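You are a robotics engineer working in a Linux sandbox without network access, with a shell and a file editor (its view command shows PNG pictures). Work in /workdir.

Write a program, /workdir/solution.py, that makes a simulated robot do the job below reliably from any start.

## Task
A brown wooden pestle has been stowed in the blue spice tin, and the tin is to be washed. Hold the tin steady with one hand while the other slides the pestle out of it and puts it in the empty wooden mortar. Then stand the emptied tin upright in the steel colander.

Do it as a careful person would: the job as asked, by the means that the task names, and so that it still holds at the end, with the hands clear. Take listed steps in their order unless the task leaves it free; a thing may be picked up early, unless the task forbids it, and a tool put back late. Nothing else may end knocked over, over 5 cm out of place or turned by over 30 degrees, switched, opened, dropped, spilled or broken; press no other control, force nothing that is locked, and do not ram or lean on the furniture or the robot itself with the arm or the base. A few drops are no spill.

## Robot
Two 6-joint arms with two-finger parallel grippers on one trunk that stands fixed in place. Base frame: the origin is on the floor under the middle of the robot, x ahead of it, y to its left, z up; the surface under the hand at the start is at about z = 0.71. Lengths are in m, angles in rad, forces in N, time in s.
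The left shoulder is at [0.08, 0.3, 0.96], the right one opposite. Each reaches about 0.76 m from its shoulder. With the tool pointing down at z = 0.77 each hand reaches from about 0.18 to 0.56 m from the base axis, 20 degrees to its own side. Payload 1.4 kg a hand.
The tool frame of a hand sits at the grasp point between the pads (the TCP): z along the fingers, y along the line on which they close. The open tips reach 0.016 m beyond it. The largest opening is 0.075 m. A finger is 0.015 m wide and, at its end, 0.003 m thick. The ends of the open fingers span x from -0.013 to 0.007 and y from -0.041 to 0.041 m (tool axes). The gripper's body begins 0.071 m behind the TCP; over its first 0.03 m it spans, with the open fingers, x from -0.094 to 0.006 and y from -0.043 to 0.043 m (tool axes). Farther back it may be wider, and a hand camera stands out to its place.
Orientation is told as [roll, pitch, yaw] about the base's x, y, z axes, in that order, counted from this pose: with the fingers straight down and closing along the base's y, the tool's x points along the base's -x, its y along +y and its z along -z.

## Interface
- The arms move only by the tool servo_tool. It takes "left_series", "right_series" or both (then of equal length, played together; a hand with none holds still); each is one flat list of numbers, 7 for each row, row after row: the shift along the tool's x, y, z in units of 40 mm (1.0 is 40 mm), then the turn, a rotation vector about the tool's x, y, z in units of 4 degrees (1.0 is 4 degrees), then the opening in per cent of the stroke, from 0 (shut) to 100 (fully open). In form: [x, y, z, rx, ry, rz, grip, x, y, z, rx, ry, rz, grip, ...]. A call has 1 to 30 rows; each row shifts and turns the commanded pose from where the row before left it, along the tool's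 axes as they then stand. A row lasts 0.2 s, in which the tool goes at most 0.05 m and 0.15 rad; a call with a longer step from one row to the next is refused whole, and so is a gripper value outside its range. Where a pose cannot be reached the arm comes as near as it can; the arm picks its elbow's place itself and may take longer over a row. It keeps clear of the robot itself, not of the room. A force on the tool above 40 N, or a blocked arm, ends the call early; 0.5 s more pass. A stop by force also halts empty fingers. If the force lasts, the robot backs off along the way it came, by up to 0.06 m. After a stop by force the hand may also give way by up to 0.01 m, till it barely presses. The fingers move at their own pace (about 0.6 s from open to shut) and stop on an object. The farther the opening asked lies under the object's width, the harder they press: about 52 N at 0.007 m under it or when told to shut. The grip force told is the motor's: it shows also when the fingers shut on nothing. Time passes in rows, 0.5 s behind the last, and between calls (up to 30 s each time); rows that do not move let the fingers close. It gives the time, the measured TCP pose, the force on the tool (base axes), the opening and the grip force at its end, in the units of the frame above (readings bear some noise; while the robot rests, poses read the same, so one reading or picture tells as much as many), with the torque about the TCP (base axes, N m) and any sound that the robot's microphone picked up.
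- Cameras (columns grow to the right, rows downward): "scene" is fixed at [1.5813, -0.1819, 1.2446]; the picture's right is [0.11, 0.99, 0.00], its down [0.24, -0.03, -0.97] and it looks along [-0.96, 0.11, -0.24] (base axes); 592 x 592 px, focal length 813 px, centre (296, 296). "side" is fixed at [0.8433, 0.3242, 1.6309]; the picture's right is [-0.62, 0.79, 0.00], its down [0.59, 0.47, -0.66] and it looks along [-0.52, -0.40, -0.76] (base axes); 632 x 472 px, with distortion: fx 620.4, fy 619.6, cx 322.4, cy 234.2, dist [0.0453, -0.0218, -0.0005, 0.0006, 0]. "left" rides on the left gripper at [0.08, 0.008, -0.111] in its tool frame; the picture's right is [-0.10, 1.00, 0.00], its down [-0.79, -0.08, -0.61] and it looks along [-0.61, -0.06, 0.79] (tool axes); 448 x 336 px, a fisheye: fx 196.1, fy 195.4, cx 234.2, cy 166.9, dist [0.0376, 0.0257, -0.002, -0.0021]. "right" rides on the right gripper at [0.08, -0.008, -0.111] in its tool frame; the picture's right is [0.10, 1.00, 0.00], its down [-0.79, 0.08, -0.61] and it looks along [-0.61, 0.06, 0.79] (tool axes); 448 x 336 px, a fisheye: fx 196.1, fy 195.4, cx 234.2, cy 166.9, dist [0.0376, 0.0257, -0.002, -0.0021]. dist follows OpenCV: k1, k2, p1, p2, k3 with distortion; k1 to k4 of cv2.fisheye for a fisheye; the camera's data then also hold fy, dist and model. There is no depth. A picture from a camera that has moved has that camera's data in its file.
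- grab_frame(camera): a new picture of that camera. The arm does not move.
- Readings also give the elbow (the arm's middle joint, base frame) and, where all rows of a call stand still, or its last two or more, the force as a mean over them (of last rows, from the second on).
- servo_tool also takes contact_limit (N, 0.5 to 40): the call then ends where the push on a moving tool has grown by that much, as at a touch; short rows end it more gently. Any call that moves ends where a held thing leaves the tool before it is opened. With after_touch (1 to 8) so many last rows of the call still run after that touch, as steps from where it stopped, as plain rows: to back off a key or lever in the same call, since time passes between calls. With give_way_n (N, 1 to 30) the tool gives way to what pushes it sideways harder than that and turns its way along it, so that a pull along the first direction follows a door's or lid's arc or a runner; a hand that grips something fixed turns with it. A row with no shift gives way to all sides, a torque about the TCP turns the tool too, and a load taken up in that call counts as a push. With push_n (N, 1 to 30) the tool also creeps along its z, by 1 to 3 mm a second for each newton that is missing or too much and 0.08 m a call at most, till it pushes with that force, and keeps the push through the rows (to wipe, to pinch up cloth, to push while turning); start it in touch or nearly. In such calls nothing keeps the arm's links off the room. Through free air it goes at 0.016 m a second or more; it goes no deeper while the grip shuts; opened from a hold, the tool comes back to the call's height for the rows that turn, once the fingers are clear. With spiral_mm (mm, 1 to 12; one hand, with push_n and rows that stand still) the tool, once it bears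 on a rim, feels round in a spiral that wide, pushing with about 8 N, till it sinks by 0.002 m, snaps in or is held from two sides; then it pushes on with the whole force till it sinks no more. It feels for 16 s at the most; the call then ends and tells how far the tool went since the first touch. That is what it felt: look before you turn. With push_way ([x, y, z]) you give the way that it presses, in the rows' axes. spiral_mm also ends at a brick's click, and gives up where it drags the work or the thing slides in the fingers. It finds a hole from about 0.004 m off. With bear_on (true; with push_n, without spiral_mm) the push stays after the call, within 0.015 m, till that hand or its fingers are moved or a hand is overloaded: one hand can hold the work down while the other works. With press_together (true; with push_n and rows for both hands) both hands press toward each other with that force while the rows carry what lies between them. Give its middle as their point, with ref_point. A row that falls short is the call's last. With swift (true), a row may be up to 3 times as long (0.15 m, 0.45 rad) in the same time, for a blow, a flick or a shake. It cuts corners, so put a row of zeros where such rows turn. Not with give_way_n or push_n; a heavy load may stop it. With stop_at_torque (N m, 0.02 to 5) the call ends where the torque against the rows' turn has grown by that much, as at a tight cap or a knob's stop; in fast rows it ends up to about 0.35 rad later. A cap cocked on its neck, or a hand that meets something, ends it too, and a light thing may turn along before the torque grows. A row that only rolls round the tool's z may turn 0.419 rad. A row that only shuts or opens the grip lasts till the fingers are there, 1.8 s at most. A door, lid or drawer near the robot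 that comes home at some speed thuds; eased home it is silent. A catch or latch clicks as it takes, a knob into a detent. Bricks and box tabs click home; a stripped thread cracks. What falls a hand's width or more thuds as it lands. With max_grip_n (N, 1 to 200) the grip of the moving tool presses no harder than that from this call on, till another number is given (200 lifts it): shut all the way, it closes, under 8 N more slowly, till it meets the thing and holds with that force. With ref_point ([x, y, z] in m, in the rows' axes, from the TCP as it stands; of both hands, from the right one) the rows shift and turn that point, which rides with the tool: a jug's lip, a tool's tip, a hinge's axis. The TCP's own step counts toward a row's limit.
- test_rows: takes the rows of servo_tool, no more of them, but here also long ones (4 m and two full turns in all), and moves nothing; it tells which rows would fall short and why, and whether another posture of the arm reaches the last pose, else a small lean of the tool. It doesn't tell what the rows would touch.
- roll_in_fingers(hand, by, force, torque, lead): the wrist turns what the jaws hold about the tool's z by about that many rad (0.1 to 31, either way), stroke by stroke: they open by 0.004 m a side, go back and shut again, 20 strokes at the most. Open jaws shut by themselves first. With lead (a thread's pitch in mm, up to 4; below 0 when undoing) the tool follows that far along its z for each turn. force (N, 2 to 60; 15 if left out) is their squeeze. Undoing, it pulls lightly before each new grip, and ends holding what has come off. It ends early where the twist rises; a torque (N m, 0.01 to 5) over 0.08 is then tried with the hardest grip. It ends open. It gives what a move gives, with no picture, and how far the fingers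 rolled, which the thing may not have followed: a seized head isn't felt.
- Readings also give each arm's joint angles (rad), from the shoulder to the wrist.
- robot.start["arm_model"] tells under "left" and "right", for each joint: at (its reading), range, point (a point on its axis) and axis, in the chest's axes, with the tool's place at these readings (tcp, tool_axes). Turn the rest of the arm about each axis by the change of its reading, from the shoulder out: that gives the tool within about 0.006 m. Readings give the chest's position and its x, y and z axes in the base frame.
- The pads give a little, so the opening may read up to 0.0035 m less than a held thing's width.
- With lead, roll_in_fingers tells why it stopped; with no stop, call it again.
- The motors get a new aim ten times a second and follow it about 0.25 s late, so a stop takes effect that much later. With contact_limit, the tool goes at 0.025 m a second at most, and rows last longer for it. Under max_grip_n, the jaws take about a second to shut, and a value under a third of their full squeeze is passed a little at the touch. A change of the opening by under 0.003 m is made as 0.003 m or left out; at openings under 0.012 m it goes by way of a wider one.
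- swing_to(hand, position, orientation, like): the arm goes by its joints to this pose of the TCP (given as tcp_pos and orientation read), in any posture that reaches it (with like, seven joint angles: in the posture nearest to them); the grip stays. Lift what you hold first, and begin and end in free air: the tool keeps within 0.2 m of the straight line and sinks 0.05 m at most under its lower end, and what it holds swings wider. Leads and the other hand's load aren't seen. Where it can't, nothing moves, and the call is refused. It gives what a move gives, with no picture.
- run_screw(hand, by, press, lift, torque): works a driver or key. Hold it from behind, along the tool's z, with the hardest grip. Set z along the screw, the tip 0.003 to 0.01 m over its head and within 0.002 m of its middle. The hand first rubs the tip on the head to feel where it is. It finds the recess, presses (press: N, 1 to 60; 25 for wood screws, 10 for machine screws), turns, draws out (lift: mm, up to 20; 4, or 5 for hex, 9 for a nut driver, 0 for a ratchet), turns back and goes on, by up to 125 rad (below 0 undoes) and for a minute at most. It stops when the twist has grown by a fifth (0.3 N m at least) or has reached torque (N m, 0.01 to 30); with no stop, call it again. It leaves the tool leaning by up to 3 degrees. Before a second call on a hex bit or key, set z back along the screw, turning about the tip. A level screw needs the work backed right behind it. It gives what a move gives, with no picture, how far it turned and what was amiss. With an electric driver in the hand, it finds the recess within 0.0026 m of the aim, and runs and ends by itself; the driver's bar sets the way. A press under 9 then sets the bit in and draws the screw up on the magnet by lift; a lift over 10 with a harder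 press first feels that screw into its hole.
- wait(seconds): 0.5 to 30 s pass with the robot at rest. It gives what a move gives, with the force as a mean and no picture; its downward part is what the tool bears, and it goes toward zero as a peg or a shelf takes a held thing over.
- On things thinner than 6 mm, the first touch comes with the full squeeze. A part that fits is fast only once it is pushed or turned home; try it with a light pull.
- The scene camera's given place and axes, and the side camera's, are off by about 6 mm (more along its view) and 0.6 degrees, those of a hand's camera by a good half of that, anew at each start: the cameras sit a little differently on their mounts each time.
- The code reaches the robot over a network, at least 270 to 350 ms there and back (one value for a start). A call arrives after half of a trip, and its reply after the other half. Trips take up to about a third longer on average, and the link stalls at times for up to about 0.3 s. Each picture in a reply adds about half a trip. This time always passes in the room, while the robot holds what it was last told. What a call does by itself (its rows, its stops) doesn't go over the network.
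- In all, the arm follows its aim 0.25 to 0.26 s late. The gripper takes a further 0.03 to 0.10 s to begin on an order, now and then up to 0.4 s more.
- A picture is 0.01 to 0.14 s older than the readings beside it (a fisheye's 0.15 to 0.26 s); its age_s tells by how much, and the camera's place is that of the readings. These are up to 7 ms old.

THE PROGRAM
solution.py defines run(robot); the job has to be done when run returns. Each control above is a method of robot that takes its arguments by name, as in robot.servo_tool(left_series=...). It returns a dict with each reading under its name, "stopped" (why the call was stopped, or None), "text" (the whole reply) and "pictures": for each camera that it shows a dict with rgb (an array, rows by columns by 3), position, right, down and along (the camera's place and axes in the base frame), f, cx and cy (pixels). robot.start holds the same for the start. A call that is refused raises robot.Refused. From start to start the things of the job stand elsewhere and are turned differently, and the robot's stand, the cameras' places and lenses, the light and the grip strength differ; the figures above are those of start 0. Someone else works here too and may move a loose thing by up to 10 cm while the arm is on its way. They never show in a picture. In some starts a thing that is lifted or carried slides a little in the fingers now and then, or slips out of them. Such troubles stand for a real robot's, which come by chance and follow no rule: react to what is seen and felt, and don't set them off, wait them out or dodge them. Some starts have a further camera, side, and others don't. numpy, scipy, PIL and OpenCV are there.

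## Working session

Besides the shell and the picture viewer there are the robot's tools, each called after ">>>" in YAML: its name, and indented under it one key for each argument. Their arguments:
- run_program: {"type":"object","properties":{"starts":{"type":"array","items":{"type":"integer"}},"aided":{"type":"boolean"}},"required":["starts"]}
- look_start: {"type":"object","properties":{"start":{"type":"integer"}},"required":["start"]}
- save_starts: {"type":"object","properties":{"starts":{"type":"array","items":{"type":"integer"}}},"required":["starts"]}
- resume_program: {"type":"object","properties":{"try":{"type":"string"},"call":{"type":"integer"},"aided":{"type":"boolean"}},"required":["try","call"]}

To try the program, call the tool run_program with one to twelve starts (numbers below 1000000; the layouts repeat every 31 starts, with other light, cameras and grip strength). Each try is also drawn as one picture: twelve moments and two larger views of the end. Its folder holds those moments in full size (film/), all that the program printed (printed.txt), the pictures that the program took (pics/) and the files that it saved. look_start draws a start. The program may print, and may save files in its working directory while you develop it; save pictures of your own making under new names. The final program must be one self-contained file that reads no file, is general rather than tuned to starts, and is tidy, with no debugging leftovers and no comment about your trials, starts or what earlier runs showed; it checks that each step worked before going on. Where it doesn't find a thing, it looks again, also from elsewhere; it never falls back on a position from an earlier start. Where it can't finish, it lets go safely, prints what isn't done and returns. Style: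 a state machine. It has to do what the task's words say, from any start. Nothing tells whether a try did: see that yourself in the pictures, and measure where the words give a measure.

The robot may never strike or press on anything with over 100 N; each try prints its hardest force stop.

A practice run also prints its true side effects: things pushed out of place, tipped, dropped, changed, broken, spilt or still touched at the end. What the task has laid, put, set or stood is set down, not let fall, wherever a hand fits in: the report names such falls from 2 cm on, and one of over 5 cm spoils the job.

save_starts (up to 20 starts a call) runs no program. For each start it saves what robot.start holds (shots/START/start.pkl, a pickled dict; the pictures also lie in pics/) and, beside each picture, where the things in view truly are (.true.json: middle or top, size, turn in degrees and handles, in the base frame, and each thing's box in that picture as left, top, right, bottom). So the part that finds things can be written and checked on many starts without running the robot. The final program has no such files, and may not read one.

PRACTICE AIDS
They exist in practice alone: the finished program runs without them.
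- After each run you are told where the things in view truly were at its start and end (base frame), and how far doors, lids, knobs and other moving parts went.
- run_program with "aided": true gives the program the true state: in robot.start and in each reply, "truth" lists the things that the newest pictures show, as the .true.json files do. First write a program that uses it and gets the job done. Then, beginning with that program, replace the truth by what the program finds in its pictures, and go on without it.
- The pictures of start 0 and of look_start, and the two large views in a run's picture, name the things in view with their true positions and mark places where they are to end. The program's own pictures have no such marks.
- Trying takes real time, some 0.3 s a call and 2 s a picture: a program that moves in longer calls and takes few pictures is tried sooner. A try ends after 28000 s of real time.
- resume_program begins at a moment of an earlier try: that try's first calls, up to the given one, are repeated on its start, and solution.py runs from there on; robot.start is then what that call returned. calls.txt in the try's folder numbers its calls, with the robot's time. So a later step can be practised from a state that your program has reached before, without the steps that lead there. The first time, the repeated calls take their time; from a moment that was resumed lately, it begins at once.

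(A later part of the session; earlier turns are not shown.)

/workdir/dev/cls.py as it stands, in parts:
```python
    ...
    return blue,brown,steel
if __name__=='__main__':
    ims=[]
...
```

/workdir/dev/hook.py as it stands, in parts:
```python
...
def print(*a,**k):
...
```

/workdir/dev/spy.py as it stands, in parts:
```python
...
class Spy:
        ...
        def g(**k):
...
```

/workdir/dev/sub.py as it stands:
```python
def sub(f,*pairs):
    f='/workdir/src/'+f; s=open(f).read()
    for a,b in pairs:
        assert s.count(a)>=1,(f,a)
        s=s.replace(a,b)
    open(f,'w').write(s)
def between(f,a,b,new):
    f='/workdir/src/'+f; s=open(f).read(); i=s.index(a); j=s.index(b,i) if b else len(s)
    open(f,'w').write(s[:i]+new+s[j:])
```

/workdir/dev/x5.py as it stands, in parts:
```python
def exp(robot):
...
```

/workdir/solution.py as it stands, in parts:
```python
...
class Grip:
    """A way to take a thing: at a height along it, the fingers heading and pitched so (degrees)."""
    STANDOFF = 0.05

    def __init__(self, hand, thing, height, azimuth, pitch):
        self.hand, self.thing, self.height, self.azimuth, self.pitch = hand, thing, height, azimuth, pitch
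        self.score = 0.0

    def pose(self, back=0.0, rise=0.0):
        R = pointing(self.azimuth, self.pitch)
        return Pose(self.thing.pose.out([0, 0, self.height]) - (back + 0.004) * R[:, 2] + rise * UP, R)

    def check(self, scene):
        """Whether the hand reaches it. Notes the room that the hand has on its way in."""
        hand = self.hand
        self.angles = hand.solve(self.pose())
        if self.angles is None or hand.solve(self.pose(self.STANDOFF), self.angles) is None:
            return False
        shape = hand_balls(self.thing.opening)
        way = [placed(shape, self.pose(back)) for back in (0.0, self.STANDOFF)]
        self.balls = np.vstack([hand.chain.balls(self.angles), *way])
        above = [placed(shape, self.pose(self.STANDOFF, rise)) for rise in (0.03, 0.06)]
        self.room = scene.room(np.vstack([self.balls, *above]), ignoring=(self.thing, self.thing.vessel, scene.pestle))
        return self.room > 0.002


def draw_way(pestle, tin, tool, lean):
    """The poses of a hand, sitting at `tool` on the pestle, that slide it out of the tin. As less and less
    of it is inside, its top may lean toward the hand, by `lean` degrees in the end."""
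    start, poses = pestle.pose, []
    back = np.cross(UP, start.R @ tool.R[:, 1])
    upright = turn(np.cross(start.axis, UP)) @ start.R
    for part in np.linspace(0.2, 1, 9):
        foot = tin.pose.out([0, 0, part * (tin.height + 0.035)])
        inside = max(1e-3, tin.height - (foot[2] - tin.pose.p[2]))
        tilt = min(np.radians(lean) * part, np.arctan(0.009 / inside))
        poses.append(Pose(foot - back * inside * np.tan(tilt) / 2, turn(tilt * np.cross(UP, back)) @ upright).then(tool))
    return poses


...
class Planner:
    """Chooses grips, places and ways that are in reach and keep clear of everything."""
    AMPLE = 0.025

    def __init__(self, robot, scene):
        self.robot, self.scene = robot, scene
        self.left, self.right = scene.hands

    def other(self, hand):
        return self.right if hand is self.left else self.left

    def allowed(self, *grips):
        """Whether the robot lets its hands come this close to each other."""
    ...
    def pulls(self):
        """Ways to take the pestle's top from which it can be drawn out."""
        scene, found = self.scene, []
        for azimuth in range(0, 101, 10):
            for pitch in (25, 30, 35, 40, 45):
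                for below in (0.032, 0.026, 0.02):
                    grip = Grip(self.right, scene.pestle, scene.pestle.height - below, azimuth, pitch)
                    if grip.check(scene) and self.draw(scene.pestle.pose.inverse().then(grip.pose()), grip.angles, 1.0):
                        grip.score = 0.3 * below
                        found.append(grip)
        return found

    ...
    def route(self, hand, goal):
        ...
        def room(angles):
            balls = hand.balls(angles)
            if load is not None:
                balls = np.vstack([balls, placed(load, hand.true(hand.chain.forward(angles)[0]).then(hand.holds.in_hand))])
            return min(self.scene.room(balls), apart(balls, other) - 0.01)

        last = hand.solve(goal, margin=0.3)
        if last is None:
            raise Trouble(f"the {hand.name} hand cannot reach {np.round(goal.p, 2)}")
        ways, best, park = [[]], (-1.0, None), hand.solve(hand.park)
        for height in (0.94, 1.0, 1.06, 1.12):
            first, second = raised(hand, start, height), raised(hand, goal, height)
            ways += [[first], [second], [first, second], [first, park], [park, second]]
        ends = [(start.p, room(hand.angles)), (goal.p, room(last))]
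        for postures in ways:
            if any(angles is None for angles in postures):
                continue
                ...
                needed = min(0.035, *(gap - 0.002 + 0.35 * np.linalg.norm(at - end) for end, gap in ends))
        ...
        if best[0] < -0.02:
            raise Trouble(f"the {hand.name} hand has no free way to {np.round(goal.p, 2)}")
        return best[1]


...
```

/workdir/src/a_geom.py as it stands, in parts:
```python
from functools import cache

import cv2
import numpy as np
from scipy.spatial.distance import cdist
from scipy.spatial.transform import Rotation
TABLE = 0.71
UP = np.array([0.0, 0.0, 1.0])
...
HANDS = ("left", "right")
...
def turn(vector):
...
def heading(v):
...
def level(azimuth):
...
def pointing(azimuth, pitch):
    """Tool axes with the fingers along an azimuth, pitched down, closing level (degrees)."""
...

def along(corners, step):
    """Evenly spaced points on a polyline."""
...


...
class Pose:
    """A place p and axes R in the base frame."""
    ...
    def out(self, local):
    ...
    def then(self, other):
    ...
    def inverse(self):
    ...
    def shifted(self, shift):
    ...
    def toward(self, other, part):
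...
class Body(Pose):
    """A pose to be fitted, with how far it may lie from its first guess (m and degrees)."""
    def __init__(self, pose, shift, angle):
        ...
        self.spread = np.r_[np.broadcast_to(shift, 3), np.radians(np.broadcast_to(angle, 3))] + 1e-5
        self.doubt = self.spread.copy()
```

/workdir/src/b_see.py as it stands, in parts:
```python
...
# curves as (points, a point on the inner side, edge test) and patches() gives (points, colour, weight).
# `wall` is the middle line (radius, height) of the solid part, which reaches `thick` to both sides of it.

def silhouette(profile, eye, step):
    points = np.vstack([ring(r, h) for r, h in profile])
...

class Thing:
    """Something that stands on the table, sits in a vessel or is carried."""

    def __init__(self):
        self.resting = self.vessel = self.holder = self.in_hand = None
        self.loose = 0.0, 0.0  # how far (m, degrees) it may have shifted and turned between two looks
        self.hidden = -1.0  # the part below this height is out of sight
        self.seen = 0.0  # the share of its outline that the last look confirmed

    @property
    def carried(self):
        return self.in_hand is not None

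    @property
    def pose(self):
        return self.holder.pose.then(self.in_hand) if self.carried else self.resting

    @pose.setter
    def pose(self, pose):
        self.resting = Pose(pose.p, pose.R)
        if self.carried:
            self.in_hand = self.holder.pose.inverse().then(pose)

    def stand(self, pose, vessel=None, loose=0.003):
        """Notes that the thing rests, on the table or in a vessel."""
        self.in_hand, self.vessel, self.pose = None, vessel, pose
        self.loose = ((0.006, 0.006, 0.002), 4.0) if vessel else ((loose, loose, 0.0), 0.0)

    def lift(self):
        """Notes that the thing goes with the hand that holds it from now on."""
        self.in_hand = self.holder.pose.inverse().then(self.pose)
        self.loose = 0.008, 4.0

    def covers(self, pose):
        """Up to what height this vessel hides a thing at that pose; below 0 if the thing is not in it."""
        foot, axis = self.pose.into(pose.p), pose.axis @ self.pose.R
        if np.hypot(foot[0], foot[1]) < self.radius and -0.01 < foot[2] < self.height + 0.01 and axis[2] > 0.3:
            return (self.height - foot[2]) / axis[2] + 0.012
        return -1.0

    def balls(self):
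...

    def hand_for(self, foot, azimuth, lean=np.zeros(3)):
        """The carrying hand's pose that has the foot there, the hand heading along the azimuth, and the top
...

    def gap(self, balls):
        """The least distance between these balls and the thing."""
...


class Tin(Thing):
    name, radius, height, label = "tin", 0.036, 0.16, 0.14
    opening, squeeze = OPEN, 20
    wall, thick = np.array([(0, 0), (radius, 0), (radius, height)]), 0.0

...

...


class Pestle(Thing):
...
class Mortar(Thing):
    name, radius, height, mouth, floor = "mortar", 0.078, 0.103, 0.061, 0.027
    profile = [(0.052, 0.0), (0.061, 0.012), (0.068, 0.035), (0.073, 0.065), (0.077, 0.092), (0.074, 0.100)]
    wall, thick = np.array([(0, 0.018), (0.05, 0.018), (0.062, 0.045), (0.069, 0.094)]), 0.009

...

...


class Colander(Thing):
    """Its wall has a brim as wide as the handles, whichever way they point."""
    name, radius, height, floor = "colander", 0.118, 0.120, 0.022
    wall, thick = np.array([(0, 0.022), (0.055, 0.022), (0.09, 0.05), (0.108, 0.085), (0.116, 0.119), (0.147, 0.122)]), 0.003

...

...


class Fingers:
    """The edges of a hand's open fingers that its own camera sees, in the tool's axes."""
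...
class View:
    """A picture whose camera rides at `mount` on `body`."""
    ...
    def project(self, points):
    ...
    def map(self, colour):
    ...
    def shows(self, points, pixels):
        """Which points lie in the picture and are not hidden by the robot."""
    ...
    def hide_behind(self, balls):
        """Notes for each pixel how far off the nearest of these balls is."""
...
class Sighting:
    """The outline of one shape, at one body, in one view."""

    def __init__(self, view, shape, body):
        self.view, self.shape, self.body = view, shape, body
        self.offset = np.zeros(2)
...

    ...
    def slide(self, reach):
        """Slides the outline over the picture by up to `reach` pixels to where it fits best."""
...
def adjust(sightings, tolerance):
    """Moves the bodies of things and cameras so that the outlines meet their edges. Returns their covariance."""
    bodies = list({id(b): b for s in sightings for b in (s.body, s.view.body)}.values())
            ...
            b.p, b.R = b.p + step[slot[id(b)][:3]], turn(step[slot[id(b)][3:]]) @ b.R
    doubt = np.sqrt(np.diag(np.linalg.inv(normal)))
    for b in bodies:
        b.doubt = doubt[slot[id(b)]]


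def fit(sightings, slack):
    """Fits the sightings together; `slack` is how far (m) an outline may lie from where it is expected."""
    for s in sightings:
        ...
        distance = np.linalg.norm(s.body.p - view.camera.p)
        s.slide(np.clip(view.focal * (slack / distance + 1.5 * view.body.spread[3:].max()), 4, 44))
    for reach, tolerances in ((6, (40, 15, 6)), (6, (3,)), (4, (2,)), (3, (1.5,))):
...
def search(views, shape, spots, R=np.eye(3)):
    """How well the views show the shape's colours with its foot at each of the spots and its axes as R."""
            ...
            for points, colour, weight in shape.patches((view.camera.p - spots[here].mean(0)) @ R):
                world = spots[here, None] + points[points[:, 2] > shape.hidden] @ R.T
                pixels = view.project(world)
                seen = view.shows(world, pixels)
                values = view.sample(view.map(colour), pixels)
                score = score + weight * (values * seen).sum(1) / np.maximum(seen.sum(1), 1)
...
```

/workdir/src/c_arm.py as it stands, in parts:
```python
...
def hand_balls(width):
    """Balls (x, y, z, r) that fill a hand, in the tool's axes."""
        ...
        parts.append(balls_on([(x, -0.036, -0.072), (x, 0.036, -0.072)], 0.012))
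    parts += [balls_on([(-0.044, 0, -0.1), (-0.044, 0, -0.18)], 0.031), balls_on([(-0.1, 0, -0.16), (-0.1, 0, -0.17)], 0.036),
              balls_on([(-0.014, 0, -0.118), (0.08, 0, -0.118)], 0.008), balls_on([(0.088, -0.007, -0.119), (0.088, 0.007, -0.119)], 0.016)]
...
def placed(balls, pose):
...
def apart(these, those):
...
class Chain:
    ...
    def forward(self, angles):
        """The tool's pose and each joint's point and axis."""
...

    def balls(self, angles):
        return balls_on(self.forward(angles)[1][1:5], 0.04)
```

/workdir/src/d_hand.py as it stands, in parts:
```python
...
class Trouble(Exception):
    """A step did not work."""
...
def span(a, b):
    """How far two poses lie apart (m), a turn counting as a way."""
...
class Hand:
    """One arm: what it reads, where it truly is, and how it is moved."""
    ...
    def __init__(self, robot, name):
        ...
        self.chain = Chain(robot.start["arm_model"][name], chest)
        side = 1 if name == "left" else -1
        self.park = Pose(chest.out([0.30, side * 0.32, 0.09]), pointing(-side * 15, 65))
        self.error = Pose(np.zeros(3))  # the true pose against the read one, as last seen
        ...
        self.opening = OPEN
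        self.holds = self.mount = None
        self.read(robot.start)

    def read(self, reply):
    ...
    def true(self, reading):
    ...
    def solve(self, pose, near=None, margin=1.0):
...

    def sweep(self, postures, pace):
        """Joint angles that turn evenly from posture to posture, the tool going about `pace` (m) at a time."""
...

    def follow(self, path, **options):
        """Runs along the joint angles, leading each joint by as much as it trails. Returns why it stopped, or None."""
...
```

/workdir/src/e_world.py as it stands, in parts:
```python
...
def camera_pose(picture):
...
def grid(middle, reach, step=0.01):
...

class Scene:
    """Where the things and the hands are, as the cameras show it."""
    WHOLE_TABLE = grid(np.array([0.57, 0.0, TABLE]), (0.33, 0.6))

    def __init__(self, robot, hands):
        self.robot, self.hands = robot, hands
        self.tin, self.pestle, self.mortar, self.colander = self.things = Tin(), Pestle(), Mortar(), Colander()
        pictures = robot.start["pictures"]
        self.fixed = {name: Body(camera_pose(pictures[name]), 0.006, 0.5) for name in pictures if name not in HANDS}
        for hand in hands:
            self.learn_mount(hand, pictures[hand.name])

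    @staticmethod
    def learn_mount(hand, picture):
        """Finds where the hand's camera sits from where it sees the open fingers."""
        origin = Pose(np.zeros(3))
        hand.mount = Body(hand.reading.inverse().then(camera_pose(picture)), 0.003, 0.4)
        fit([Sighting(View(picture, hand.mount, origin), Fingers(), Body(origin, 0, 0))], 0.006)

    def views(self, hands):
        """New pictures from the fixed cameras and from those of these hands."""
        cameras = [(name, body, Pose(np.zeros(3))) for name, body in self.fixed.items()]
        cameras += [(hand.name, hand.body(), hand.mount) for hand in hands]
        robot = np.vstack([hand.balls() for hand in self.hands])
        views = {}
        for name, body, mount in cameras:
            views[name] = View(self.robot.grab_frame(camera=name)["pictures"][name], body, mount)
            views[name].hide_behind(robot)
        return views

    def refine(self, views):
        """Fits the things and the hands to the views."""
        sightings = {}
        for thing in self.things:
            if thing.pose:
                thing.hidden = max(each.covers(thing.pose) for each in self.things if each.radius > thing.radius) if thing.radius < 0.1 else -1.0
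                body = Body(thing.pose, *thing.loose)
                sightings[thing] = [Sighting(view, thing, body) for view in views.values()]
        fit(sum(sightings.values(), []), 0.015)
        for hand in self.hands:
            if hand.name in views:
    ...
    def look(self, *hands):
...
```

```bash
cd /workdir/dev; cp -r ../src ../src_v1; python - <<'E'
from sub import *
between('b_see.py','class Thing:','    def covers(self','''class Thing:
    """Something that stands on the table, sits in a vessel or is carried."""

    def __init__(self):
        self.base = None  # the vessel or the hand that it goes with
        self.local = None  # its pose in the axes of that base
        self.holder = None  # the hand that grips it
        self.stirred = True  # whether it may have been pushed since the last look
        self.hidden = -1.0  # the part below this height is out of sight
        self.seen = 0.0  # the share of its outline that the last look confirmed

    @property
    def pose(self):
        return self.base.pose.then(self.local) if self.base else self.local

    @pose.setter
    def pose(self, pose):
        self.local = self.base.pose.inverse().then(pose) if self.base else Pose(pose.p, pose.R)

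    @property
    def carried(self):
        return self.base is not None and (self.base is self.holder or self.base.carried)

    @property
    def standing(self):
        return self.base is None and self.local is not None and self.local.tilt < 10

    def put(self, pose, base=None):
        self.base, self.stirred = base, True
        self.pose = pose

    def body(self):
        """The pose for a fit, with how far the thing may have shifted and turned since the last look."""
        if self.carried:
            return Body(self.pose, 0.008, 4.0)
        if self.standing:
            return Body(self.pose, np.multiply((1, 1, 0), 0.03 if self.stirred else 0.003), 0.0)
        return Body(self.pose, (0.006, 0.006, 0.002), 4.0) if self.stirred else Body(self.pose, 0.001, 0.3)

''')
between('b_see.py','    def hand_for(self','    def gap(self','')
sub('b_see.py',('its own z','its own z'[:]) ) if 0 else None
sub('b_see.py',('Moves the bodies of things and cameras so that the outlines meet their edges. Returns their covariance.','Moves the bodies of things and cameras so that the outlines meet their edges.'),
('''    doubt = np.sqrt(np.diag(np.linalg.inv(normal)))
    for b in bodies:
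        b.doubt = doubt[slot[id(b)]]
''',''),
('''        s.slide(np.clip(view.focal * (slack / distance + 1.5 * view.body.spread[3:].max()), 4, 44))''',
'''        s.slide(np.clip(view.focal * (s.slack / distance + 1.5 * view.body.spread[3:].max()), 4, 44))'''),
('''def fit(sightings, slack):
    """Fits the sightings together; `slack` is how far (m) an outline may lie from where it is expected."""''','''def fit(sightings):
    """Fits the sightings together and notes how many points of each outline lie on their edge."""'''),
('''    """The outline of one shape, at one body, in one view."""

    def __init__(self, view, shape, body):
        self.view, self.shape, self.body = view, shape, body''','''    """The outline of one shape, at one body, in one view. It may lie `slack` (m) from where it is expected."""

    def __init__(self, view, shape, body, slack):
        self.view, self.shape, self.body, self.slack = view, shape, body, slack'''))
sub('a_geom.py',('        self.doubt = self.spread.copy()\n',''))
sub('c_arm.py',('(-0.1, 0, -0.17)], 0.036)','(-0.1, 0, -0.17)], 0.055)'))
sub('d_hand.py',('''        side = 1 if name == "left" else -1
        self.park = Pose(chest.out([0.30, side * 0.32, 0.09]), pointing(-side * 15, 65))''','''        self.side = side = 1 if name == "left" else -1
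        self.park = Pose(chest.out([0.30, side * 0.32, 0.09]), pointing(-side * 15, 65))'''))
between('d_hand.py','    def sweep(self','    def follow(self','')
E
grep -n "in_hand\|\.stand(\|\.lift()\|\.vessel\|loose" ../src/*.py | wc -l
```

```text
13
```

```bash
cd /workdir; python - <<'E'
import sys; sys.path.insert(0,'dev')
from sub import *
sub('a_geom.py',('def along(corners, step):','''def leaning(azimuth, tilt):
    """The axes of a thing whose top leans that far toward the azimuth (degrees)."""
    return turn(np.radians(tilt) * level(azimuth + 90))


def along(corners, step):'''))
sub('b_see.py',('''                world = spots[here, None] + points[points[:, 2] > shape.hidden] @ R.T
                pixels = view.project(world)
                seen = view.shows(world, pixels)
''','''                world = spots[here, None] + points[points[:, 2] > min(shape.hidden, 0.75 * shape.height)] @ R.T
                pixels = view.project(world)
                seen = view.shows(world, pixels)
'''))
between('e_world.py','class Scene:',None,'''class Scene:
    """Where the things and the hands are, as the cameras show it."""
    WHOLE_TABLE = grid(np.array([0.57, 0.0, TABLE]), (0.33, 0.6))
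    SURE, FOUND = 0.35, 0.15  # shares of a thing's outline

    def __init__(self, robot, hands):
        self.robot, self.hands = robot, hands
        self.mortar, self.colander, self.tin, self.pestle = self.things = Mortar(), Colander(), Tin(), Pestle()
        pictures = robot.start["pictures"]
        self.fixed = {name: Body(camera_pose(pictures[name]), 0.006, 0.5) for name in pictures if name not in HANDS}
        for hand in hands:
            self.learn_mount(hand, pictures[hand.name])

    @staticmethod
    def learn_mount(hand, picture):
        """Finds where the hand's camera sits from where it sees the open fingers."""
        origin = Pose(np.zeros(3))
        hand.mount = Body(hand.reading.inverse().then(camera_pose(picture)), 0.003, 0.4)
        fit([Sighting(View(picture, hand.mount, origin), Fingers(), Body(origin, 0, 0), 0.006)])

    def views(self, hands):
        """New pictures from the fixed cameras and from those of these hands."""
        cameras = [(name, body, Pose(np.zeros(3))) for name, body in self.fixed.items()]
        cameras += [(hand.name, hand.body(), hand.mount) for hand in hands]
        robot = np.vstack([hand.balls() for hand in self.hands])
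        views = {}
        for name, body, mount in cameras:
            views[name] = View(self.robot.grab_frame(camera=name)["pictures"][name], body, mount)
            views[name].hide_behind(robot)
        return views

    def vessels_for(self, thing):
        return self.things[:self.things.index(thing)]

    def refine(self, views):
        """Fits the things and the hands to the views."""
        sightings = {}
        for thing in self.things:
            thing.hidden = max((vessel.covers(thing.pose) for vessel in self.vessels_for(thing)), default=-1.0)
            body = thing.body()
            sightings[thing] = [Sighting(view, thing, body, 0.025 if thing.carried else 0.015) for view in views.values()]
        fit(sum(sightings.values(), []))
        for hand in self.hands:
            if hand.name in views:
                hand.pose = views[hand.name].body
        for thing, its in sightings.items():
            thing.pose, thing.stirred = its[0].body, False
            thing.seen = sum(s.support for s in its) / (sum(s.count for s in its) + 20)

    def track(self, thing, views):
        """Follows a standing thing that has been shifted."""
        spots = grid(thing.pose.p, 0.13)
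        scores = search(views.values(), thing, spots)
        near = np.linalg.norm(spots - thing.pose.p, axis=1) < 0.012
        if scores.max() > max(0.25, scores[near].max() + 0.08):
            thing.put(Pose(spots[scores.argmax()]))
            self.stir(thing)

    def stir(self, thing):
        """Notes that the thing, and so whatever is in it, may have been pushed."""
        for each in self.things:
            each.stirred |= thing in (each, each.base)

    def settle(self, thing, views, guesses):
        """Tries guesses (pose, base) for a thing in turn and keeps the one that the views bear out best."""
        tried = [(thing.seen, thing.pose, thing.base)]
        for pose, base in guesses:
            thing.put(pose, base)
            self.refine(views)
            if thing.seen > self.SURE:
                return
            tried.append((thing.seen, thing.pose, base))
        thing.put(*max(tried, key=lambda trial: trial[0])[1:])
        self.refine(views)

    def guesses(self, thing, views):
        """Where the colours suggest that the thing is: in each vessel, standing on the table or lying on it."""
        kinds = [(vessel, grid(vessel.pose.out([0, 0, vessel.floor]), 0.7 * vessel.radius), vessel.tilts)
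                 for vessel in self.vessels_for(thing)]
        kinds += [(None, self.WHOLE_TABLE, (0,)), (None, self.WHOLE_TABLE[::2] + thing.radius * UP, (90,))]
        for base, spots, tilts in kinds:
            found = []
            for R in (leaning(azimuth, tilt) for tilt in tilts for azimuth in range(0, 360 if tilt else 1, 20)):
                thing.hidden = base.covers(Pose(spots.mean(0), R)) if base else -1.0
                scores = search(views.values(), thing, spots, R)
                found.append((scores.max(), Pose(spots[scores.argmax()], R)))
            score, pose = max(found, key=lambda pair: pair[0])
            if score > 0.15:
                yield pose, base

    def look(self, *hands):
        """Brings the things, and these hands, up to date."""
        views = self.views(hands)
        for thing in self.things:
            if thing.standing and not thing.holder:
                self.track(thing, views)
        self.refine(views)
        for hand in hands:
            thing = hand.holds
            if thing and thing.carried and thing.seen < 0.25:
                swings = [Pose(np.zeros(3), leaning(0, angle)) for angle in (15, -15, 30, -30)]
                self.settle(thing, views, [(hand.pose.then(swing).then(thing.local), hand) for swing in swings])

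    def survey(self):
        """Looks all over the table for whatever no hand holds. Returns the names of the things not found."""
        views = self.views(self.hands)
        for thing in (self.mortar, self.colander, self.tin):
            if not thing.holder and (thing.standing or thing.local is None):
                thing.hidden = -1.0
                thing.put(Pose(self.WHOLE_TABLE[search(views.values(), thing, self.WHOLE_TABLE).argmax()]))
        if self.pestle.local is None:
            self.pestle.put(self.tin.pose.shifted(self.tin.floor * UP), self.tin)
        self.refine(views)
        for thing in (self.tin, self.pestle):
            if thing.seen < self.SURE and not thing.holder:
                self.settle(thing, views, self.guesses(thing, views))
        missing = [thing.name for thing in self.things if thing.seen < self.FOUND and not thing.holder]
        if not missing:
            self.fixed = {name: Body(body, 0.0005, 0.03) for name, body in self.fixed.items()}
        return missing

    def room(self, balls, ignoring=()):
        """The least distance between these balls and the table or a thing that is not carried."""
        gaps = [thing.gap(balls) for thing in self.things if not thing.carried and thing not in ignoring]
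        return min((balls[:, 2] - balls[:, 3]).min() - TABLE, *gaps)
''')
sub('b_see.py',('''    name, radius, height, label = "tin", 0.036, 0.16, 0.14
''','''    name, radius, height, label, floor, tilts = "tin", 0.036, 0.16, 0.14, 0.004, (0,)
'''),('''    name, radius, height, mouth, floor = "mortar", 0.078, 0.103, 0.061, 0.027
''','''    name, radius, height, mouth, floor, tilts = "mortar", 0.078, 0.103, 0.061, 0.027, (30, 48)
'''),('''    name, radius, height, floor = "colander", 0.118, 0.120, 0.022
''','''    name, radius, height, floor, tilts = "colander", 0.118, 0.120, 0.022, (0, 35, 55)
'''),('''# `wall` is the middle line (radius, height) of the solid part, which reaches `thick` to both sides of it.
''','''# `wall` is the middle line (radius, height) of the solid part, which reaches `thick` to both sides of it.
# What is in a vessel rests on its `floor` and leans by about one of its `tilts`.
'''))
E
cat > src/f_plan.py <<'E'


# ---------------------------------------------------------------- planning

def risk(*rooms):
    """Grows quickly as any of these clearances (m) shrinks."""
    return np.exp(-np.array(rooms) / 0.012).sum()


def reaches(hand, poses, angles=None, margin=1.0):
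    for pose in poses:
        angles = hand.solve(pose, angles, margin)
        if angles is None:
            return False
    return True


def cheapest(choices):
    return min(choices, key=lambda choice: choice.cost, default=None)


class Grip:
    """A way to take a thing: at a height along it, the fingers heading and pitched so (degrees)."""
    STANDOFF = 0.05

    def __init__(self, hand, thing, height, azimuth, pitch, cost=0.0):
        self.hand, self.thing, self.height, self.azimuth, self.pitch, self.cost = hand, thing, height, azimuth, pitch, cost
        self.angles = self.balls = None

    def pose(self, back=0.0, rise=0.0):
        R = pointing(self.azimuth, self.pitch)
        return Pose(self.thing.pose.out([0, 0, self.height]) - (back + 0.004) * R[:, 2] + rise * UP, R)

    @property
    def tool(self):
        """The hand's pose in the thing's axes."""
        return self.thing.pose.inverse().then(self.pose())

    def check(self, scene):
        """Whether the hand reaches it and has room on its way in."""
        hand, thing = self.hand, self.thing
        self.angles = hand.solve(self.pose())
        if self.angles is None or not reaches(hand, [self.pose(self.STANDOFF)], self.angles):
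            return False
        shape = hand_balls(thing.opening)
        self.balls = np.vstack([hand.chain.balls(self.angles), *(placed(shape, self.pose(back)) for back in (0.0, self.STANDOFF))])
        above = [placed(shape, self.pose(self.STANDOFF, rise)) for rise in (0.03, 0.06)]
        nested = [each for each in (scene.tin, scene.pestle) if each is thing or scene.pestle.base is scene.tin]
        room = scene.room(np.vstack([self.balls, *above]), ignoring=nested)
        self.cost += risk(room) + 0.5 * sum(self.like(other) for other in hand.failed)
        return room > 0.002

    def like(self, other):
        return self.thing is other.thing and abs(self.azimuth - other.azimuth) < 12 and abs(self.pitch - other.pitch) < 8


class Place:
    """A way to set a thing down from `rise` above: its foot at a spot of a vessel (or of the table),
    its axes as R and the hand heading along an azimuth."""

    def __init__(self, thing, vessel, foot, R, azimuth, rise, cost=0.0):
        self.thing, self.vessel, self.foot, self.R, self.azimuth, self.rise, self.cost = thing, vessel, foot, R, azimuth, rise, cost

    def pose(self, rise=0.0, tool=None):
        """The pose of the hand that carries the thing, or of one that would sit at `tool` on it."""
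        tool = tool or self.thing.local.inverse()
        foot = self.foot + (self.vessel.pose.p if self.vessel else 0.0)
        spin = turn(UP * np.radians(self.azimuth + 90 - heading(tool.R[:, 1])))
        return Pose(foot + rise * UP, self.R @ spin).then(tool)

    def check(self, scene, hand, tool=None):
        """Whether the hand can come down to it, press a little farther and back off again."""
        pose = self.pose(0.0, tool)
        angles = hand.solve(pose)
        around = [pose.shifted(shift) for shift in (self.rise * UP, -0.015 * UP, 0.03 * (UP - pose.axis))]
        if angles is None or not reaches(hand, around, angles):
            return False
        balls = hand.balls(angles)
        rooms = scene.room(balls, ignoring=[self.thing]), apart(balls, scene.other(hand).balls()) - 0.02
        self.cost += risk(*rooms) + 3 * np.exp(-hand.chain.freedom(angles) / 0.1)
        return min(rooms) > 0.003


def draw_way(pestle, tin, tool, lean):
    """The poses of a hand, sitting at `tool` on the pestle, that slide it out of the tin. As less and less
    of it is inside, its top may lean toward the hand, by `lean` degrees in the end."""
    start, poses = pestle.pose, []
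    back = np.cross(UP, start.R @ tool.R[:, 1])
    upright = turn(np.cross(start.axis, UP)) @ start.R
    for part in np.linspace(0.2, 1, 9):
        foot = tin.pose.out([0, 0, part * (tin.height + 0.035)])
        inside = max(1e-3, tin.height - (foot[2] - tin.pose.p[2]))
        tilt = min(np.radians(lean) * part, np.arctan(0.009 / inside))
        poses.append(Pose(foot - back * inside * np.tan(tilt) / 2, turn(tilt * np.cross(UP, back)) @ upright).then(tool))
    return poses


def raised(hand, pose, rise):
    """Joint angles that far over the pose; where that is out of reach, with the hand more in line with the arm."""
    above, outward = pose.shifted(rise * UP), hand.outward(pose.p)
    for ease in (0.0, 0.25, 0.5, 0.75, 1.0):
        angles = hand.solve(above.toward(Pose(above.p - 0.08 * level(outward), pointing(outward, 15)), ease), margin=0.5)
        if angles is not None:
            return angles
    return None


class Planner:
    """Chooses grips, places and ways that are in reach and keep clear of everything."""

    def __init__(self, scene):
        self.scene = scene
        self.left, self.right = scene.hands
        self.mortar, self.colander, self.tin, self.pestle = scene.things

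    # ---- grips

    def holds(self, hand):
        """Ways to hold the standing tin from the side, low enough to leave the pestle free."""
        grips = [Grip(hand, self.tin, height, hand.side * azimuth, 14)
                 for azimuth in range(-70, 41, 5) for height in (0.09, 0.1, 0.115, 0.13)]
        return [grip for grip in grips if grip.check(self.scene)]

    def draw(self, tool, angles, margin):
        """The straightest way out of the tin that the right hand, sitting at `tool` on the pestle, can reach."""
        ways = (draw_way(self.pestle, self.tin, tool, lean) for lean in (0, 10, 20, 30))
        return next((way for way in ways if reaches(self.right, way[::-4], angles, margin)), None)

    def pulls(self):
        """Ways to take the pestle's top from which it can be drawn out."""
        grips = [Grip(self.right, self.pestle, self.pestle.height - below, azimuth, pitch, 10 * (0.032 - below))
                 for azimuth in range(0, 101, 10) for pitch in (25, 30, 35, 40, 45) for below in (0.032, 0.026, 0.02)]
        return [grip for grip in grips if grip.check(self.scene) and self.draw(grip.tool, grip.angles, 1.0)]

    def hold(self):
        """The left hand's hold on the tin that leaves the most room to both hands, or None."""
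        pulls, holds = self.pulls(), self.holds(self.left)
        for hold in holds:
            near = hold.balls[np.linalg.norm(hold.balls[:, :3] - hold.pose().p, axis=1) < 0.3]
            hold.cost += min((pull.cost + risk(apart(near, pull.balls) - 0.01) for pull in pulls), default=np.inf)
        return cheapest(holds)

    def pull(self):
        """The best grip on the pestle beside the hand that holds the tin, or None."""
        holder, pulls = self.left.balls(), self.pulls()
        for pull in pulls:
            pull.cost += risk(apart(holder, pull.balls) - 0.01)
        return cheapest(pull for pull in pulls if pull.cost < 3.0)

    def carry(self):
        """The best grip on the standing tin that is high and steep enough for the colander, or None."""
        hand, outward, found = self.left, self.left.outward(self.tin.pose.p), []
        for pitch, height in ((45, 0.125), (40, 0.128), (35, 0.133), (30, 0.14)):
            grips = [Grip(hand, self.tin, height, azimuth, pitch, 0.01 * (45 - pitch) + 0.001 * abs(azimuth - outward))
                     for azimuth in range(-70, 41, 10)]
            grip = cheapest(grip for grip in grips if grip.check(self.scene) and reaches(hand, [grip.pose(0.0, 0.035)], grip.angles))
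            place = grip and self.in_colander(grip.tool)
            if place:
                grip.cost += place.cost
                found.append(grip)
        return cheapest(found)

    # ---- places

    def in_mortar(self, tool=None):
        """The best way to lean the pestle in the mortar, its top not toward the things beyond, or None."""
        floor = (self.mortar.floor + 0.004) * UP
        places = [Place(self.pestle, self.mortar, floor - 0.023 * level(azimuth + side), leaning(azimuth + side, 38),
                        azimuth, 0.115, 0.001 * abs(side - 180))
                  for azimuth in range(-40, 91, 10) for side in range(90, 271, 30) if level(azimuth + side)[0] < 0.1]
        return cheapest(place for place in places if place.check(self.scene, self.right, tool))

    def in_colander(self, tool=None):
        """The best way to stand the tin in the colander, or None."""
        outward = self.left.outward(self.colander.pose.p)
        places = [Place(self.tin, self.colander, self.colander.floor * UP, np.eye(3), azimuth, 0.125, 0.001 * abs(azimuth - outward))
                  for azimuth in range(-60, 61, 10)]
        return cheapest(place for place in places if place.check(self.scene, self.left, tool))

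    # ---- ways

    def leg(self, hand, first, last):
        """Joint angles that turn evenly from one posture to another, in smaller steps where there is less room.
        Also gives the cost of that way and its least room."""
        other = self.scene.other(hand).balls()
        load = hand.holds if hand.holds and hand.holds.carried else None
        coarse = [hand.chain.forward(angles)[0] for angles in np.linspace(first, last, 5)]
        length = 4 * max(span(a, b) for a, b in zip(coarse, coarse[1:])) + 1e-4
        path, cost, least, done = [], 0.0, 1.0, 0.0
        while done < length:
            angles = first + (last - first) * done / length
            balls = hand.balls(angles)
            if load:
                balls = np.vstack([balls, placed(load.balls(), hand.true(hand.chain.forward(angles)[0]).then(load.local))])
            room = min(self.scene.room(balls), apart(balls, other))
            step = min(np.clip(0.5 * room, 0.01, 0.02 if load else 0.03), length - done + 1e-6)
            path.append(angles)
            cost, least, done = cost + step * (1 + 40 * risk(0.8 * room)), min(least, room), done + step
        return [*path, last], cost, least

    def route(self, hand, goal):
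        """Joint angles on the way to the goal that keeps best clear of everything."""
        stops = [hand.angles, hand.solve(goal, margin=0.3), hand.solve(hand.park)]
        if stops[1] is None:
            raise Trouble(f"the {hand.name} hand cannot reach {np.round(goal.p, 2)}")
        for pose in (hand.pose, goal):
            shifts = ([0, 0.08 * hand.side, 0], -0.05 * pose.axis, 0.06 * UP - 0.05 * level(hand.outward(pose.p)))
            stops += [raised(hand, pose, rise) for rise in (0.04, 0.13)] + [hand.solve(pose.shifted(s), margin=0.3) for s in shifts]
        stops = [angles for angles in stops if angles is not None]
        legs, costs = {}, np.zeros((len(stops), len(stops)))
        for i, j in combinations(range(len(stops)), 2):
            path, costs[i, j], least = self.leg(hand, stops[i], stops[j])
            legs[i, j], legs[j, i] = (path, least), (path[::-1], least)
        onward = dijkstra(costs, directed=False, indices=1, return_predecessors=True)[1]
        allowed = min(0.008, *(self.leg(hand, end, end)[2] for end in stops[:2])) - 0.006
        way, at = [], 0
        while at != 1:
            path, least = legs[at, onward[at]]
            if least < allowed:
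                raise Trouble(f"the {hand.name} hand has no free way to {np.round(goal.p, 2)}")
            way, at = way + path[1:], onward[at]
        return way
E
python - <<'E'
import sys; sys.path.insert(0,'/workdir/dev')
from sub import *
sub('a_geom.py',('from functools import cache\n','from functools import cache\nfrom itertools import combinations\n'),('from scipy.spatial.distance','from scipy.sparse.csgraph import dijkstra\nfrom scipy.spatial.distance'))
sub('c_arm.py',('    def balls(self, angles):\n','''    def freedom(self, angles):
        """How far (rad) the joint nearest to its end may still turn."""
        return abs(self.limits - angles[:, None]).min()

    def balls(self, angles):
'''))
sub('d_hand.py',('        self.holds = self.mount = None\n','        self.holds = self.mount = None\n        self.failed = []  # grips that did not work\n'))
sub('e_world.py',('    def vessels_for(self','''    def other(self, hand):
        return self.hands[1 - self.hands.index(hand)]

    def vessels_for(self'''))
E
cat > dev/plan1.py <<'E'
from lib import *
class Fake:
    def __init__(s,d): s.start=d
    def grab_frame(s,camera): return s.start
def park(h):
    h.angles=h.solve(h.park); h.reading=h.chain.forward(h.angles)[0]
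def setto(h,g):
    h.angles=g.angles; h.reading=h.chain.forward(g.angles)[0]
if __name__=='__main__':
  for s in map(int,sys.argv[1:]):
    d,th=start(s); R=Fake(d); H=[Hand(R,n) for n in HANDS]; S=Scene(R,H); P=Planner(S); l,r=H; t=time.time(); miss=S.survey(); t1=time.time()
    out=[s,miss,[round(float(x.seen),2) for x in S.things]]
    try:
        park(r); g=P.hold(); t2=time.time()
        if g is None: raise Trouble('no hold')
        out+=['hold',g.azimuth,g.height,'%.2f'%g.cost]
        path=P.route(l,g.pose(0.05,0.13)); t3=time.time(); setto(l,g); l.shape=hand_balls(0.07)
        p=P.pull()
        if p is None: raise Trouble('no pull')
        out+=['pull',p.azimuth,p.pitch,round(0.224-p.height,3),round(1000*apart(l.balls(),p.balls))]
        m=P.in_mortar(p.tool); out+=['mortar',m and (m.azimuth,round(heading(m.R[:,2])),'%.2f'%m.cost)]
        S.pestle.put(m.pose(0,p.tool).then(p.tool.inverse()),S.mortar)
        c=P.carry(); out+=['carry',c and (c.azimuth,c.pitch,'%.2f'%c.cost),'t %.1f %.1f %.1f'%(t1-t,t2-t1,t3-t2)]
    except Trouble as e: out.append(e)
    print(*out,flush=True)
E
cd dev; export OMP_NUM_THREADS=1; (python plan1.py $(seq 0 2 30) > /tmp/a.txt & python plan1.py $(seq 1 2 30) > /tmp/b.txt; wait); sort -n /tmp/a.txt /tmp/b.txt
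```

```text
0 [] [0.65, 0.66, 0.46, 0.73] hold 25 0.09 1.20 pull 70 45 0.02 11 mortar (30, -120, '0.06') carry (0, 45, '0.15') t 1.7 4.6 0.9
1 [] [0.66, 0.6, 0.63, 0.74] hold -10 0.09 1.56 pull 50 30 0.02 8 mortar (30, -90, '0.07') carry (-10, 40, '0.27') t 1.7 2.7 0.8
2 [] [0.67, 0.77, 0.66, 0.56] hold 30 0.09 1.20 the left hand cannot reach [ 0.54 -0.08  0.94]
3 [] [0.66, 0.77, 0.52, 0.78] hold 0 0.09 1.39 pull 50 40 0.02 9 mortar (0, -120, '0.06') carry (-20, 35, '0.52') t 1.7 3.7 0.9
4 [] [0.78, 0.74, 0.54, 0.78] hold 25 0.09 1.15 pull 70 45 0.02 11 mortar (30, -120, '0.06') carry (-10, 45, '0.12') t 1.8 6.0 0.9
5 [] [0.56, 0.6, 0.52, 0.8] hold -5 0.09 1.25 pull 40 45 0.02 10 mortar (30, -120, '0.04') carry (0, 45, '0.11') t 1.7 4.7 0.8
6 [] [0.75, 0.77, 0.63, 0.64] hold 5 0.09 1.19 pull 50 45 0.02 10 mortar (10, -110, '0.07') carry (-40, 45, '0.10') t 1.8 7.0 0.5
7 [] [0.73, 0.59, 0.58, 0.79] hold 5 0.09 1.20 pull 50 45 0.02 11 mortar (20, -100, '0.07') carry (-30, 45, '0.08') t 1.7 7.5 0.9
8 [] [0.67, 0.72, 0.61, 0.6] hold 0 0.09 1.63 pull 40 45 0.02 11 mortar (20, -130, '0.06') carry (-20, 30, '1.15') t 1.7 2.9 0.6
9 [] [0.6, 0.65, 0.59, 0.8] hold -15 0.09 1.42 pull 40 35 0.02 9 mortar (20, -130, '0.05') carry (-20, 35, '0.49') t 1.6 3.0 0.8
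10 [] [0.6, 0.69, 0.47, 0.64] hold -5 0.09 1.39 pull 40 45 0.02 10 mortar (40, -110, '0.06') carry (-20, 45, '0.16') t 1.9 6.2 0.5
11 [] [0.74, 0.75, 0.51, 0.72] hold 25 0.09 1.22 pull 70 45 0.02 11 mortar (30, -150, '0.04') carry (-60, 45, '0.17') t 1.7 4.5 1.1
12 [] [0.72, 0.69, 0.47, 0.81] hold 5 0.09 1.10 pull 50 45 0.02 11 mortar (30, -150, '0.01') carry (-30, 45, '0.08') t 1.8 7.9 0.9
13 [] [0.62, 0.61, 0.44, 0.73] hold 15 0.09 1.18 pull 60 45 0.02 11 mortar (30, -120, '0.05') carry (-10, 45, '0.11') t 1.8 6.2 0.9
14 [] [0.6, 0.59, 0.53, 0.7] hold 15 0.09 1.11 pull 60 45 0.02 12 mortar (20, -100, '0.07') carry (-20, 45, '0.15') t 1.7 6.7 1.0
15 [] [0.69, 0.51, 0.5, 0.69] hold 35 0.09 1.09 pull 80 45 0.02 12 mortar (40, -110, '0.05') carry (-70, 45, '0.23') t 1.7 6.1 0.4
16 [] [0.77, 0.79, 0.58, 0.81] hold -30 0.115 3.24 pull 70 40 0.02 0 mortar (0, -120, '0.06') carry None t 1.7 2.5 0.5
17 [] [0.67, 0.55, 0.35, 0.7] hold 35 0.09 0.95 the left hand cannot reach [ 0.47 -0.04  0.94]
18 [] [0.67, 0.65, 0.5, 0.69] hold 25 0.09 1.12 pull 70 45 0.02 11 mortar (20, -130, '0.06') carry (-30, 45, '0.08') t 1.6 8.3 1.1
19 [] [0.54, 0.58, 0.36, 0.64] hold 5 0.09 1.08 pull 50 45 0.02 12 mortar (50, -130, '0.06') carry (-20, 45, '0.16') t 1.6 6.2 0.9
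20 [] [0.79, 0.55, 0.59, 0.69] hold -5 0.09 1.10 pull 40 45 0.02 12 mortar (40, -140, '0.02') carry (-30, 45, '0.08') t 1.9 7.8 0.8
21 [] [0.59, 0.67, 0.6, 0.72] hold -15 0.09 1.22 pull 30 45 0.02 11 mortar (10, -140, '0.06') carry None t 1.7 3.5 0.9
22 [] [0.7, 0.54, 0.58, 0.77] hold 5 0.09 1.18 pull 50 45 0.02 11 mortar (20, -160, '0.01') carry (-30, 30, '0.74') t 1.7 5.0 0.9
23 [] [0.81, 0.59, 0.51, 0.74] hold 25 0.09 1.18 pull 70 45 0.02 11 mortar (10, -110, '0.07') carry (-20, 45, '0.16') t 1.8 5.0 0.9
24 [] [0.72, 0.66, 0.63, 0.68] hold 25 0.09 1.11 pull 70 45 0.02 11 mortar (10, -110, '0.06') carry (-30, 45, '0.09') t 1.8 7.7 1.0
25 [] [0.73, 0.64, 0.56, 0.72] hold -55 0.09 1.08 pull 90 25 0.02 13 mortar (0, -90, '0.09') carry (-30, 45, '0.08') t 1.8 10.0 0.9
26 [] [0.68, 0.63, 0.59, 0.77] hold 15 0.09 1.21 pull 60 45 0.02 11 mortar (20, -130, '0.06') carry (-20, 45, '0.10') t 1.6 6.5 0.9
27 [] [0.7, 0.8, 0.64, 0.73] hold 25 0.09 1.18 the left hand cannot reach [ 0.53 -0.07  0.94]
28 [] [0.53, 0.62, 0.61, 0.79] hold 10 0.09 1.32 pull 50 45 0.02 9 mortar (30, -150, '0.01') carry (-20, 40, '0.27') t 1.8 5.2 0.5
29 [] [0.56, 0.62, 0.51, 0.77] hold -25 0.09 1.21 pull 20 45 0.02 10 mortar (50, -130, '0.04') carry (-30, 45, '0.15') t 1.6 5.7 0.9
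30 [] [0.56, 0.56, 0.52, 0.74] hold -35 0.09 1.12 pull 10 45 0.02 12 mortar (30, -120, '0.04') carry (-30, 45, '0.09') t 1.8 7.1 0.7
```

```bash
cd /workdir/dev; python - <<'E'
from lib import *
foot=np.array([0.55,0,TABLE])
A=Pose(foot+0.09*UP-0.004*pointing(0,14)[:,2],pointing(0,14)); a=placed(hand_balls(0.07),A)
for pitch in (25,35,45):
  for below in (0.04,0.032,0.026,0.02):
    o=[]
    for daz in (40,50,60,75,90,120):
        B=Pose(foot+(0.228-below)*UP-0.004*pointing(daz,pitch)[:,2],pointing(daz,pitch))
        b=np.vstack([placed(hand_balls(0.065),B.shifted(-k*B.axis)) for k in (0,0.025,0.05)])
        big=a[:,3]>0.03
        o.append('%3d/%3d'%(1000*apart(a[~big],b),1000*apart(a[big],b)))
    print(pitch,below,*o)
E
```

```text
25 0.04  -5/-22  -6/ -6  -6/  5  -6/ 19  -3/ 25   1/ 27
25 0.032   1/-19   0/ -5   0/  6   0/ 20   0/ 29   3/ 31
25 0.026   6/-16   4/ -4   4/  7   3/ 20   3/ 32   4/ 34
25 0.02  11/-12  10/ -2   9/  8   7/ 21   5/ 34   6/ 38
35 0.04   0/-12  -2/ -2  -3/  6  -3/ 19  -1/ 25   1/ 28
35 0.032   4/ -8   3/  0   2/  8   0/ 19   1/ 28   2/ 31
35 0.026   9/ -4   7/  1   5/  9   4/ 20   3/ 32   4/ 34
35 0.02  13/  0  11/  4  10/ 11   7/ 21   5/ 33   7/ 38
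45 0.04   2/  0   0/  4  -1/ 10  -1/ 19   0/ 25   1/ 27
45 0.032   8/  4   5/  7   3/ 12   1/ 20   1/ 28   2/ 31
45 0.026  10/  7   9/ 10   7/ 14   4/ 21   3/ 31   4/ 34
45 0.02  12/ 11  12/ 13  10/ 15   7/ 23   5/ 32   7/ 38
```

```bash
cd /workdir/dev; python - <<'E'
from sub import *
sub('f_plan.py',
('def reaches(hand','''def crowding(these, those):
    """The risk that one hand meets the fingers or the wrist of the other."""
    wrist = these[:, 3] > 0.03
    return risk(apart(these[wrist], those), apart(these[~wrist], those))


def reaches(hand'''),
('''    """A way to take a thing: at a height along it, the fingers heading and pitched so (degrees)."""''',
'''    """A way to take a thing: at a height along it, the fingers heading and pitched so (degrees).
    The hand comes down by `perch` a little way off, then goes in along its fingers."""'''),
('''    def __init__(self, hand, thing, height, azimuth, pitch, cost=0.0):
        self.hand, self.thing, self.height, self.azimuth, self.pitch, self.cost = hand, thing, height, azimuth, pitch, cost
''','''    def __init__(self, hand, thing, height, azimuth, pitch, perch, cost=0.0):
        self.hand, self.thing, self.height, self.azimuth, self.pitch = hand, thing, height, azimuth, pitch
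        self.perch, self.cost = perch, cost
'''),
('''        if self.angles is None or not reaches(hand, [self.pose(self.STANDOFF)], self.angles):
            return False
''','''        if self.angles is None or not reaches(hand, [self.pose(self.STANDOFF, rise) for rise in (0.0, self.perch)], self.angles):
            return False
'''),
('''self.cost += risk(room) + 0.5 * sum(self.like(other) for other in hand.failed)''','''self.cost += risk(room) + hand.chain.cramp(self.angles) + 0.5 * sum(self.like(other) for other in hand.failed)'''),
('3 * np.exp(-hand.chain.freedom(angles) / 0.1)','hand.chain.cramp(angles)'),
('hand.side * azimuth, 14)','hand.side * azimuth, 14, 0.13)'),
('azimuth, pitch, 10 * (0.032 - below))','azimuth, pitch, 0.04, 20 * (0.032 - below))'),
('azimuth, pitch, 0.01 * (45 - pitch)','azimuth, pitch, 0.02, 0.01 * (45 - pitch)'),
('risk(apart(near, pull.balls) - 0.01)','crowding(near, pull.balls)'),
('risk(apart(holder, pull.balls) - 0.01)','crowding(holder, pull.balls)'))
sub('c_arm.py',('''    def freedom(self, angles):
        """How far (rad) the joint nearest to its end may still turn."""
        return abs(self.limits - angles[:, None]).min()
''','''    def cramp(self, angles):
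        """Grows quickly as a joint nears its end."""
        return 3 * np.exp(-abs(self.limits - angles[:, None]).min() / 0.1)
'''))
E
export OMP_NUM_THREADS=1; (python plan1.py $(seq 0 2 30) > /tmp/a.txt & python plan1.py $(seq 1 2 30) > /tmp/b.txt; wait); sort -n /tmp/a.txt /tmp/b.txt | cut -d']' -f3
```

```text
 hold 5 0.09 1.21 pull 90 30 0.02 4 mortar (0, -90, '0.09') carry (0, 45, '0.15') t 1.7 4.7 0.9
 hold -15 0.09 1.29 pull 60 25 0.02 6 mortar (0, -90, '0.09') carry (-10, 40, '0.27') t 1.7 2.9 0.8
 hold -40 0.1 1.05 pull 90 25 0.032 2 mortar (30, -90, '0.09') carry (-30, 45, '0.09') t 1.9 7.8 0.5
 hold 0 0.09 1.37 pull 50 40 0.02 9 mortar (0, -120, '0.06') carry (-20, 35, '0.52') t 1.7 4.1 0.9
 hold 5 0.09 1.16 pull 90 30 0.02 5 mortar (20, -100, '0.07') carry (-10, 45, '0.12') t 1.4 4.9 0.7
 hold 0 0.09 1.23 pull 80 25 0.02 5 mortar (0, -90, '0.09') carry (0, 45, '0.11') t 1.7 4.4 0.7
 hold 0 0.09 1.17 pull 50 45 0.02 10 mortar (10, -110, '0.07') carry (-40, 45, '0.10') t 1.4 5.8 0.5
 hold -50 0.09 1.01 pull 80 25 0.032 4 mortar (20, 110, '0.10') carry (-30, 45, '0.09') t 1.4 6.4 0.7
 hold 0 0.09 1.56 pull 50 45 0.02 10 mortar (20, -130, '0.05') carry (-20, 30, '1.15') t 1.7 3.0 0.5
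 hold -15 0.09 1.24 pull 60 25 0.02 6 mortar (10, -110, '0.06') carry (-20, 35, '0.49') t 1.4 2.7 0.7
 hold 0 0.09 1.35 pull 50 45 0.02 10 mortar (40, -110, '0.06') carry (-20, 45, '0.16') t 1.6 5.4 0.4
 hold 25 0.09 1.35 pull 70 45 0.02 11 mortar (30, -150, '0.04') carry (-60, 45, '0.17') t 1.6 3.8 1.0
 hold -60 0.1 0.71 pull 80 25 0.032 7 mortar (20, -100, '0.07') carry (-30, 45, '0.08') t 1.7 7.8 0.9
 hold 5 0.09 1.17 pull 50 45 0.02 11 mortar (30, -120, '0.05') carry (-10, 45, '0.11') t 1.6 5.8 0.8
 hold 5 0.09 1.12 pull 50 45 0.02 12 mortar (20, -100, '0.07') carry (-20, 45, '0.15') t 1.6 6.3 0.8
 hold 15 0.09 1.11 pull 60 45 0.02 12 mortar (40, -110, '0.05') carry (-70, 45, '0.23') t 1.7 5.7 0.4
 hold -25 0.115 2.29 pull 70 30 0.02 -3 mortar (10, -110, '0.07') carry None t 1.8 2.6 0.6
 hold 5 0.09 1.00 pull 60 45 0.02 13 mortar (20, -100, '0.07') carry (-10, 45, '0.12') t 9.2 7.0 0.9
 hold -60 0.1 0.70 pull 80 30 0.032 7 mortar (20, -100, '0.09') carry (-30, 45, '0.08') t 1.7 8.2 0.7
 hold 5 0.09 1.11 pull 50 45 0.02 12 mortar (50, -130, '0.06') carry (-20, 45, '0.16') t 1.6 6.1 0.9
 hold -50 0.09 0.94 pull 80 30 0.032 5 mortar (20, -100, '0.07') carry (-30, 45, '0.08') t 1.7 7.0 0.9
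 hold -30 0.09 1.21 pull 70 30 0.032 2 mortar (-10, -100, '0.09') carry None t 1.6 3.3 0.9
 hold -5 0.09 1.17 pull 40 45 0.02 11 mortar (20, -160, '0.01') carry (-30, 30, '0.74') t 1.6 4.9 0.9
 hold 5 0.09 1.18 pull 50 45 0.02 11 mortar (20, -130, '0.07') carry (-20, 45, '0.16') t 1.6 4.8 0.8
 hold -30 0.1 1.13 pull 80 35 0.032 0 mortar (30, -90, '0.09') carry (-30, 45, '0.09') t 1.6 6.3 0.6
 hold -50 0.1 0.67 pull 90 30 0.032 7 mortar (30, -90, '0.09') carry (-30, 45, '0.08') t 1.5 9.3 0.7
 hold 5 0.09 1.20 pull 50 45 0.02 11 mortar (20, -130, '0.06') carry (-20, 45, '0.10') t 1.7 5.5 0.9
 hold -40 0.1 1.15 pull 80 40 0.032 1 mortar (10, -110, '0.07') carry (-30, 45, '0.09') t 1.5 6.2 0.7
 hold 15 0.09 1.24 pull 70 45 0.02 9 mortar (30, -150, '0.01') carry (-20, 40, '0.27') t 1.6 5.2 0.5
 hold -25 0.09 1.19 pull 80 35 0.032 2 mortar (20, -100, '0.07') carry (-30, 45, '0.15') t 1.6 5.4 0.9
 hold 5 0.09 1.13 pull 50 45 0.02 12 mortar (30, -120, '0.04') carry (-30, 45, '0.09') t 1.7 6.8 0.9
```

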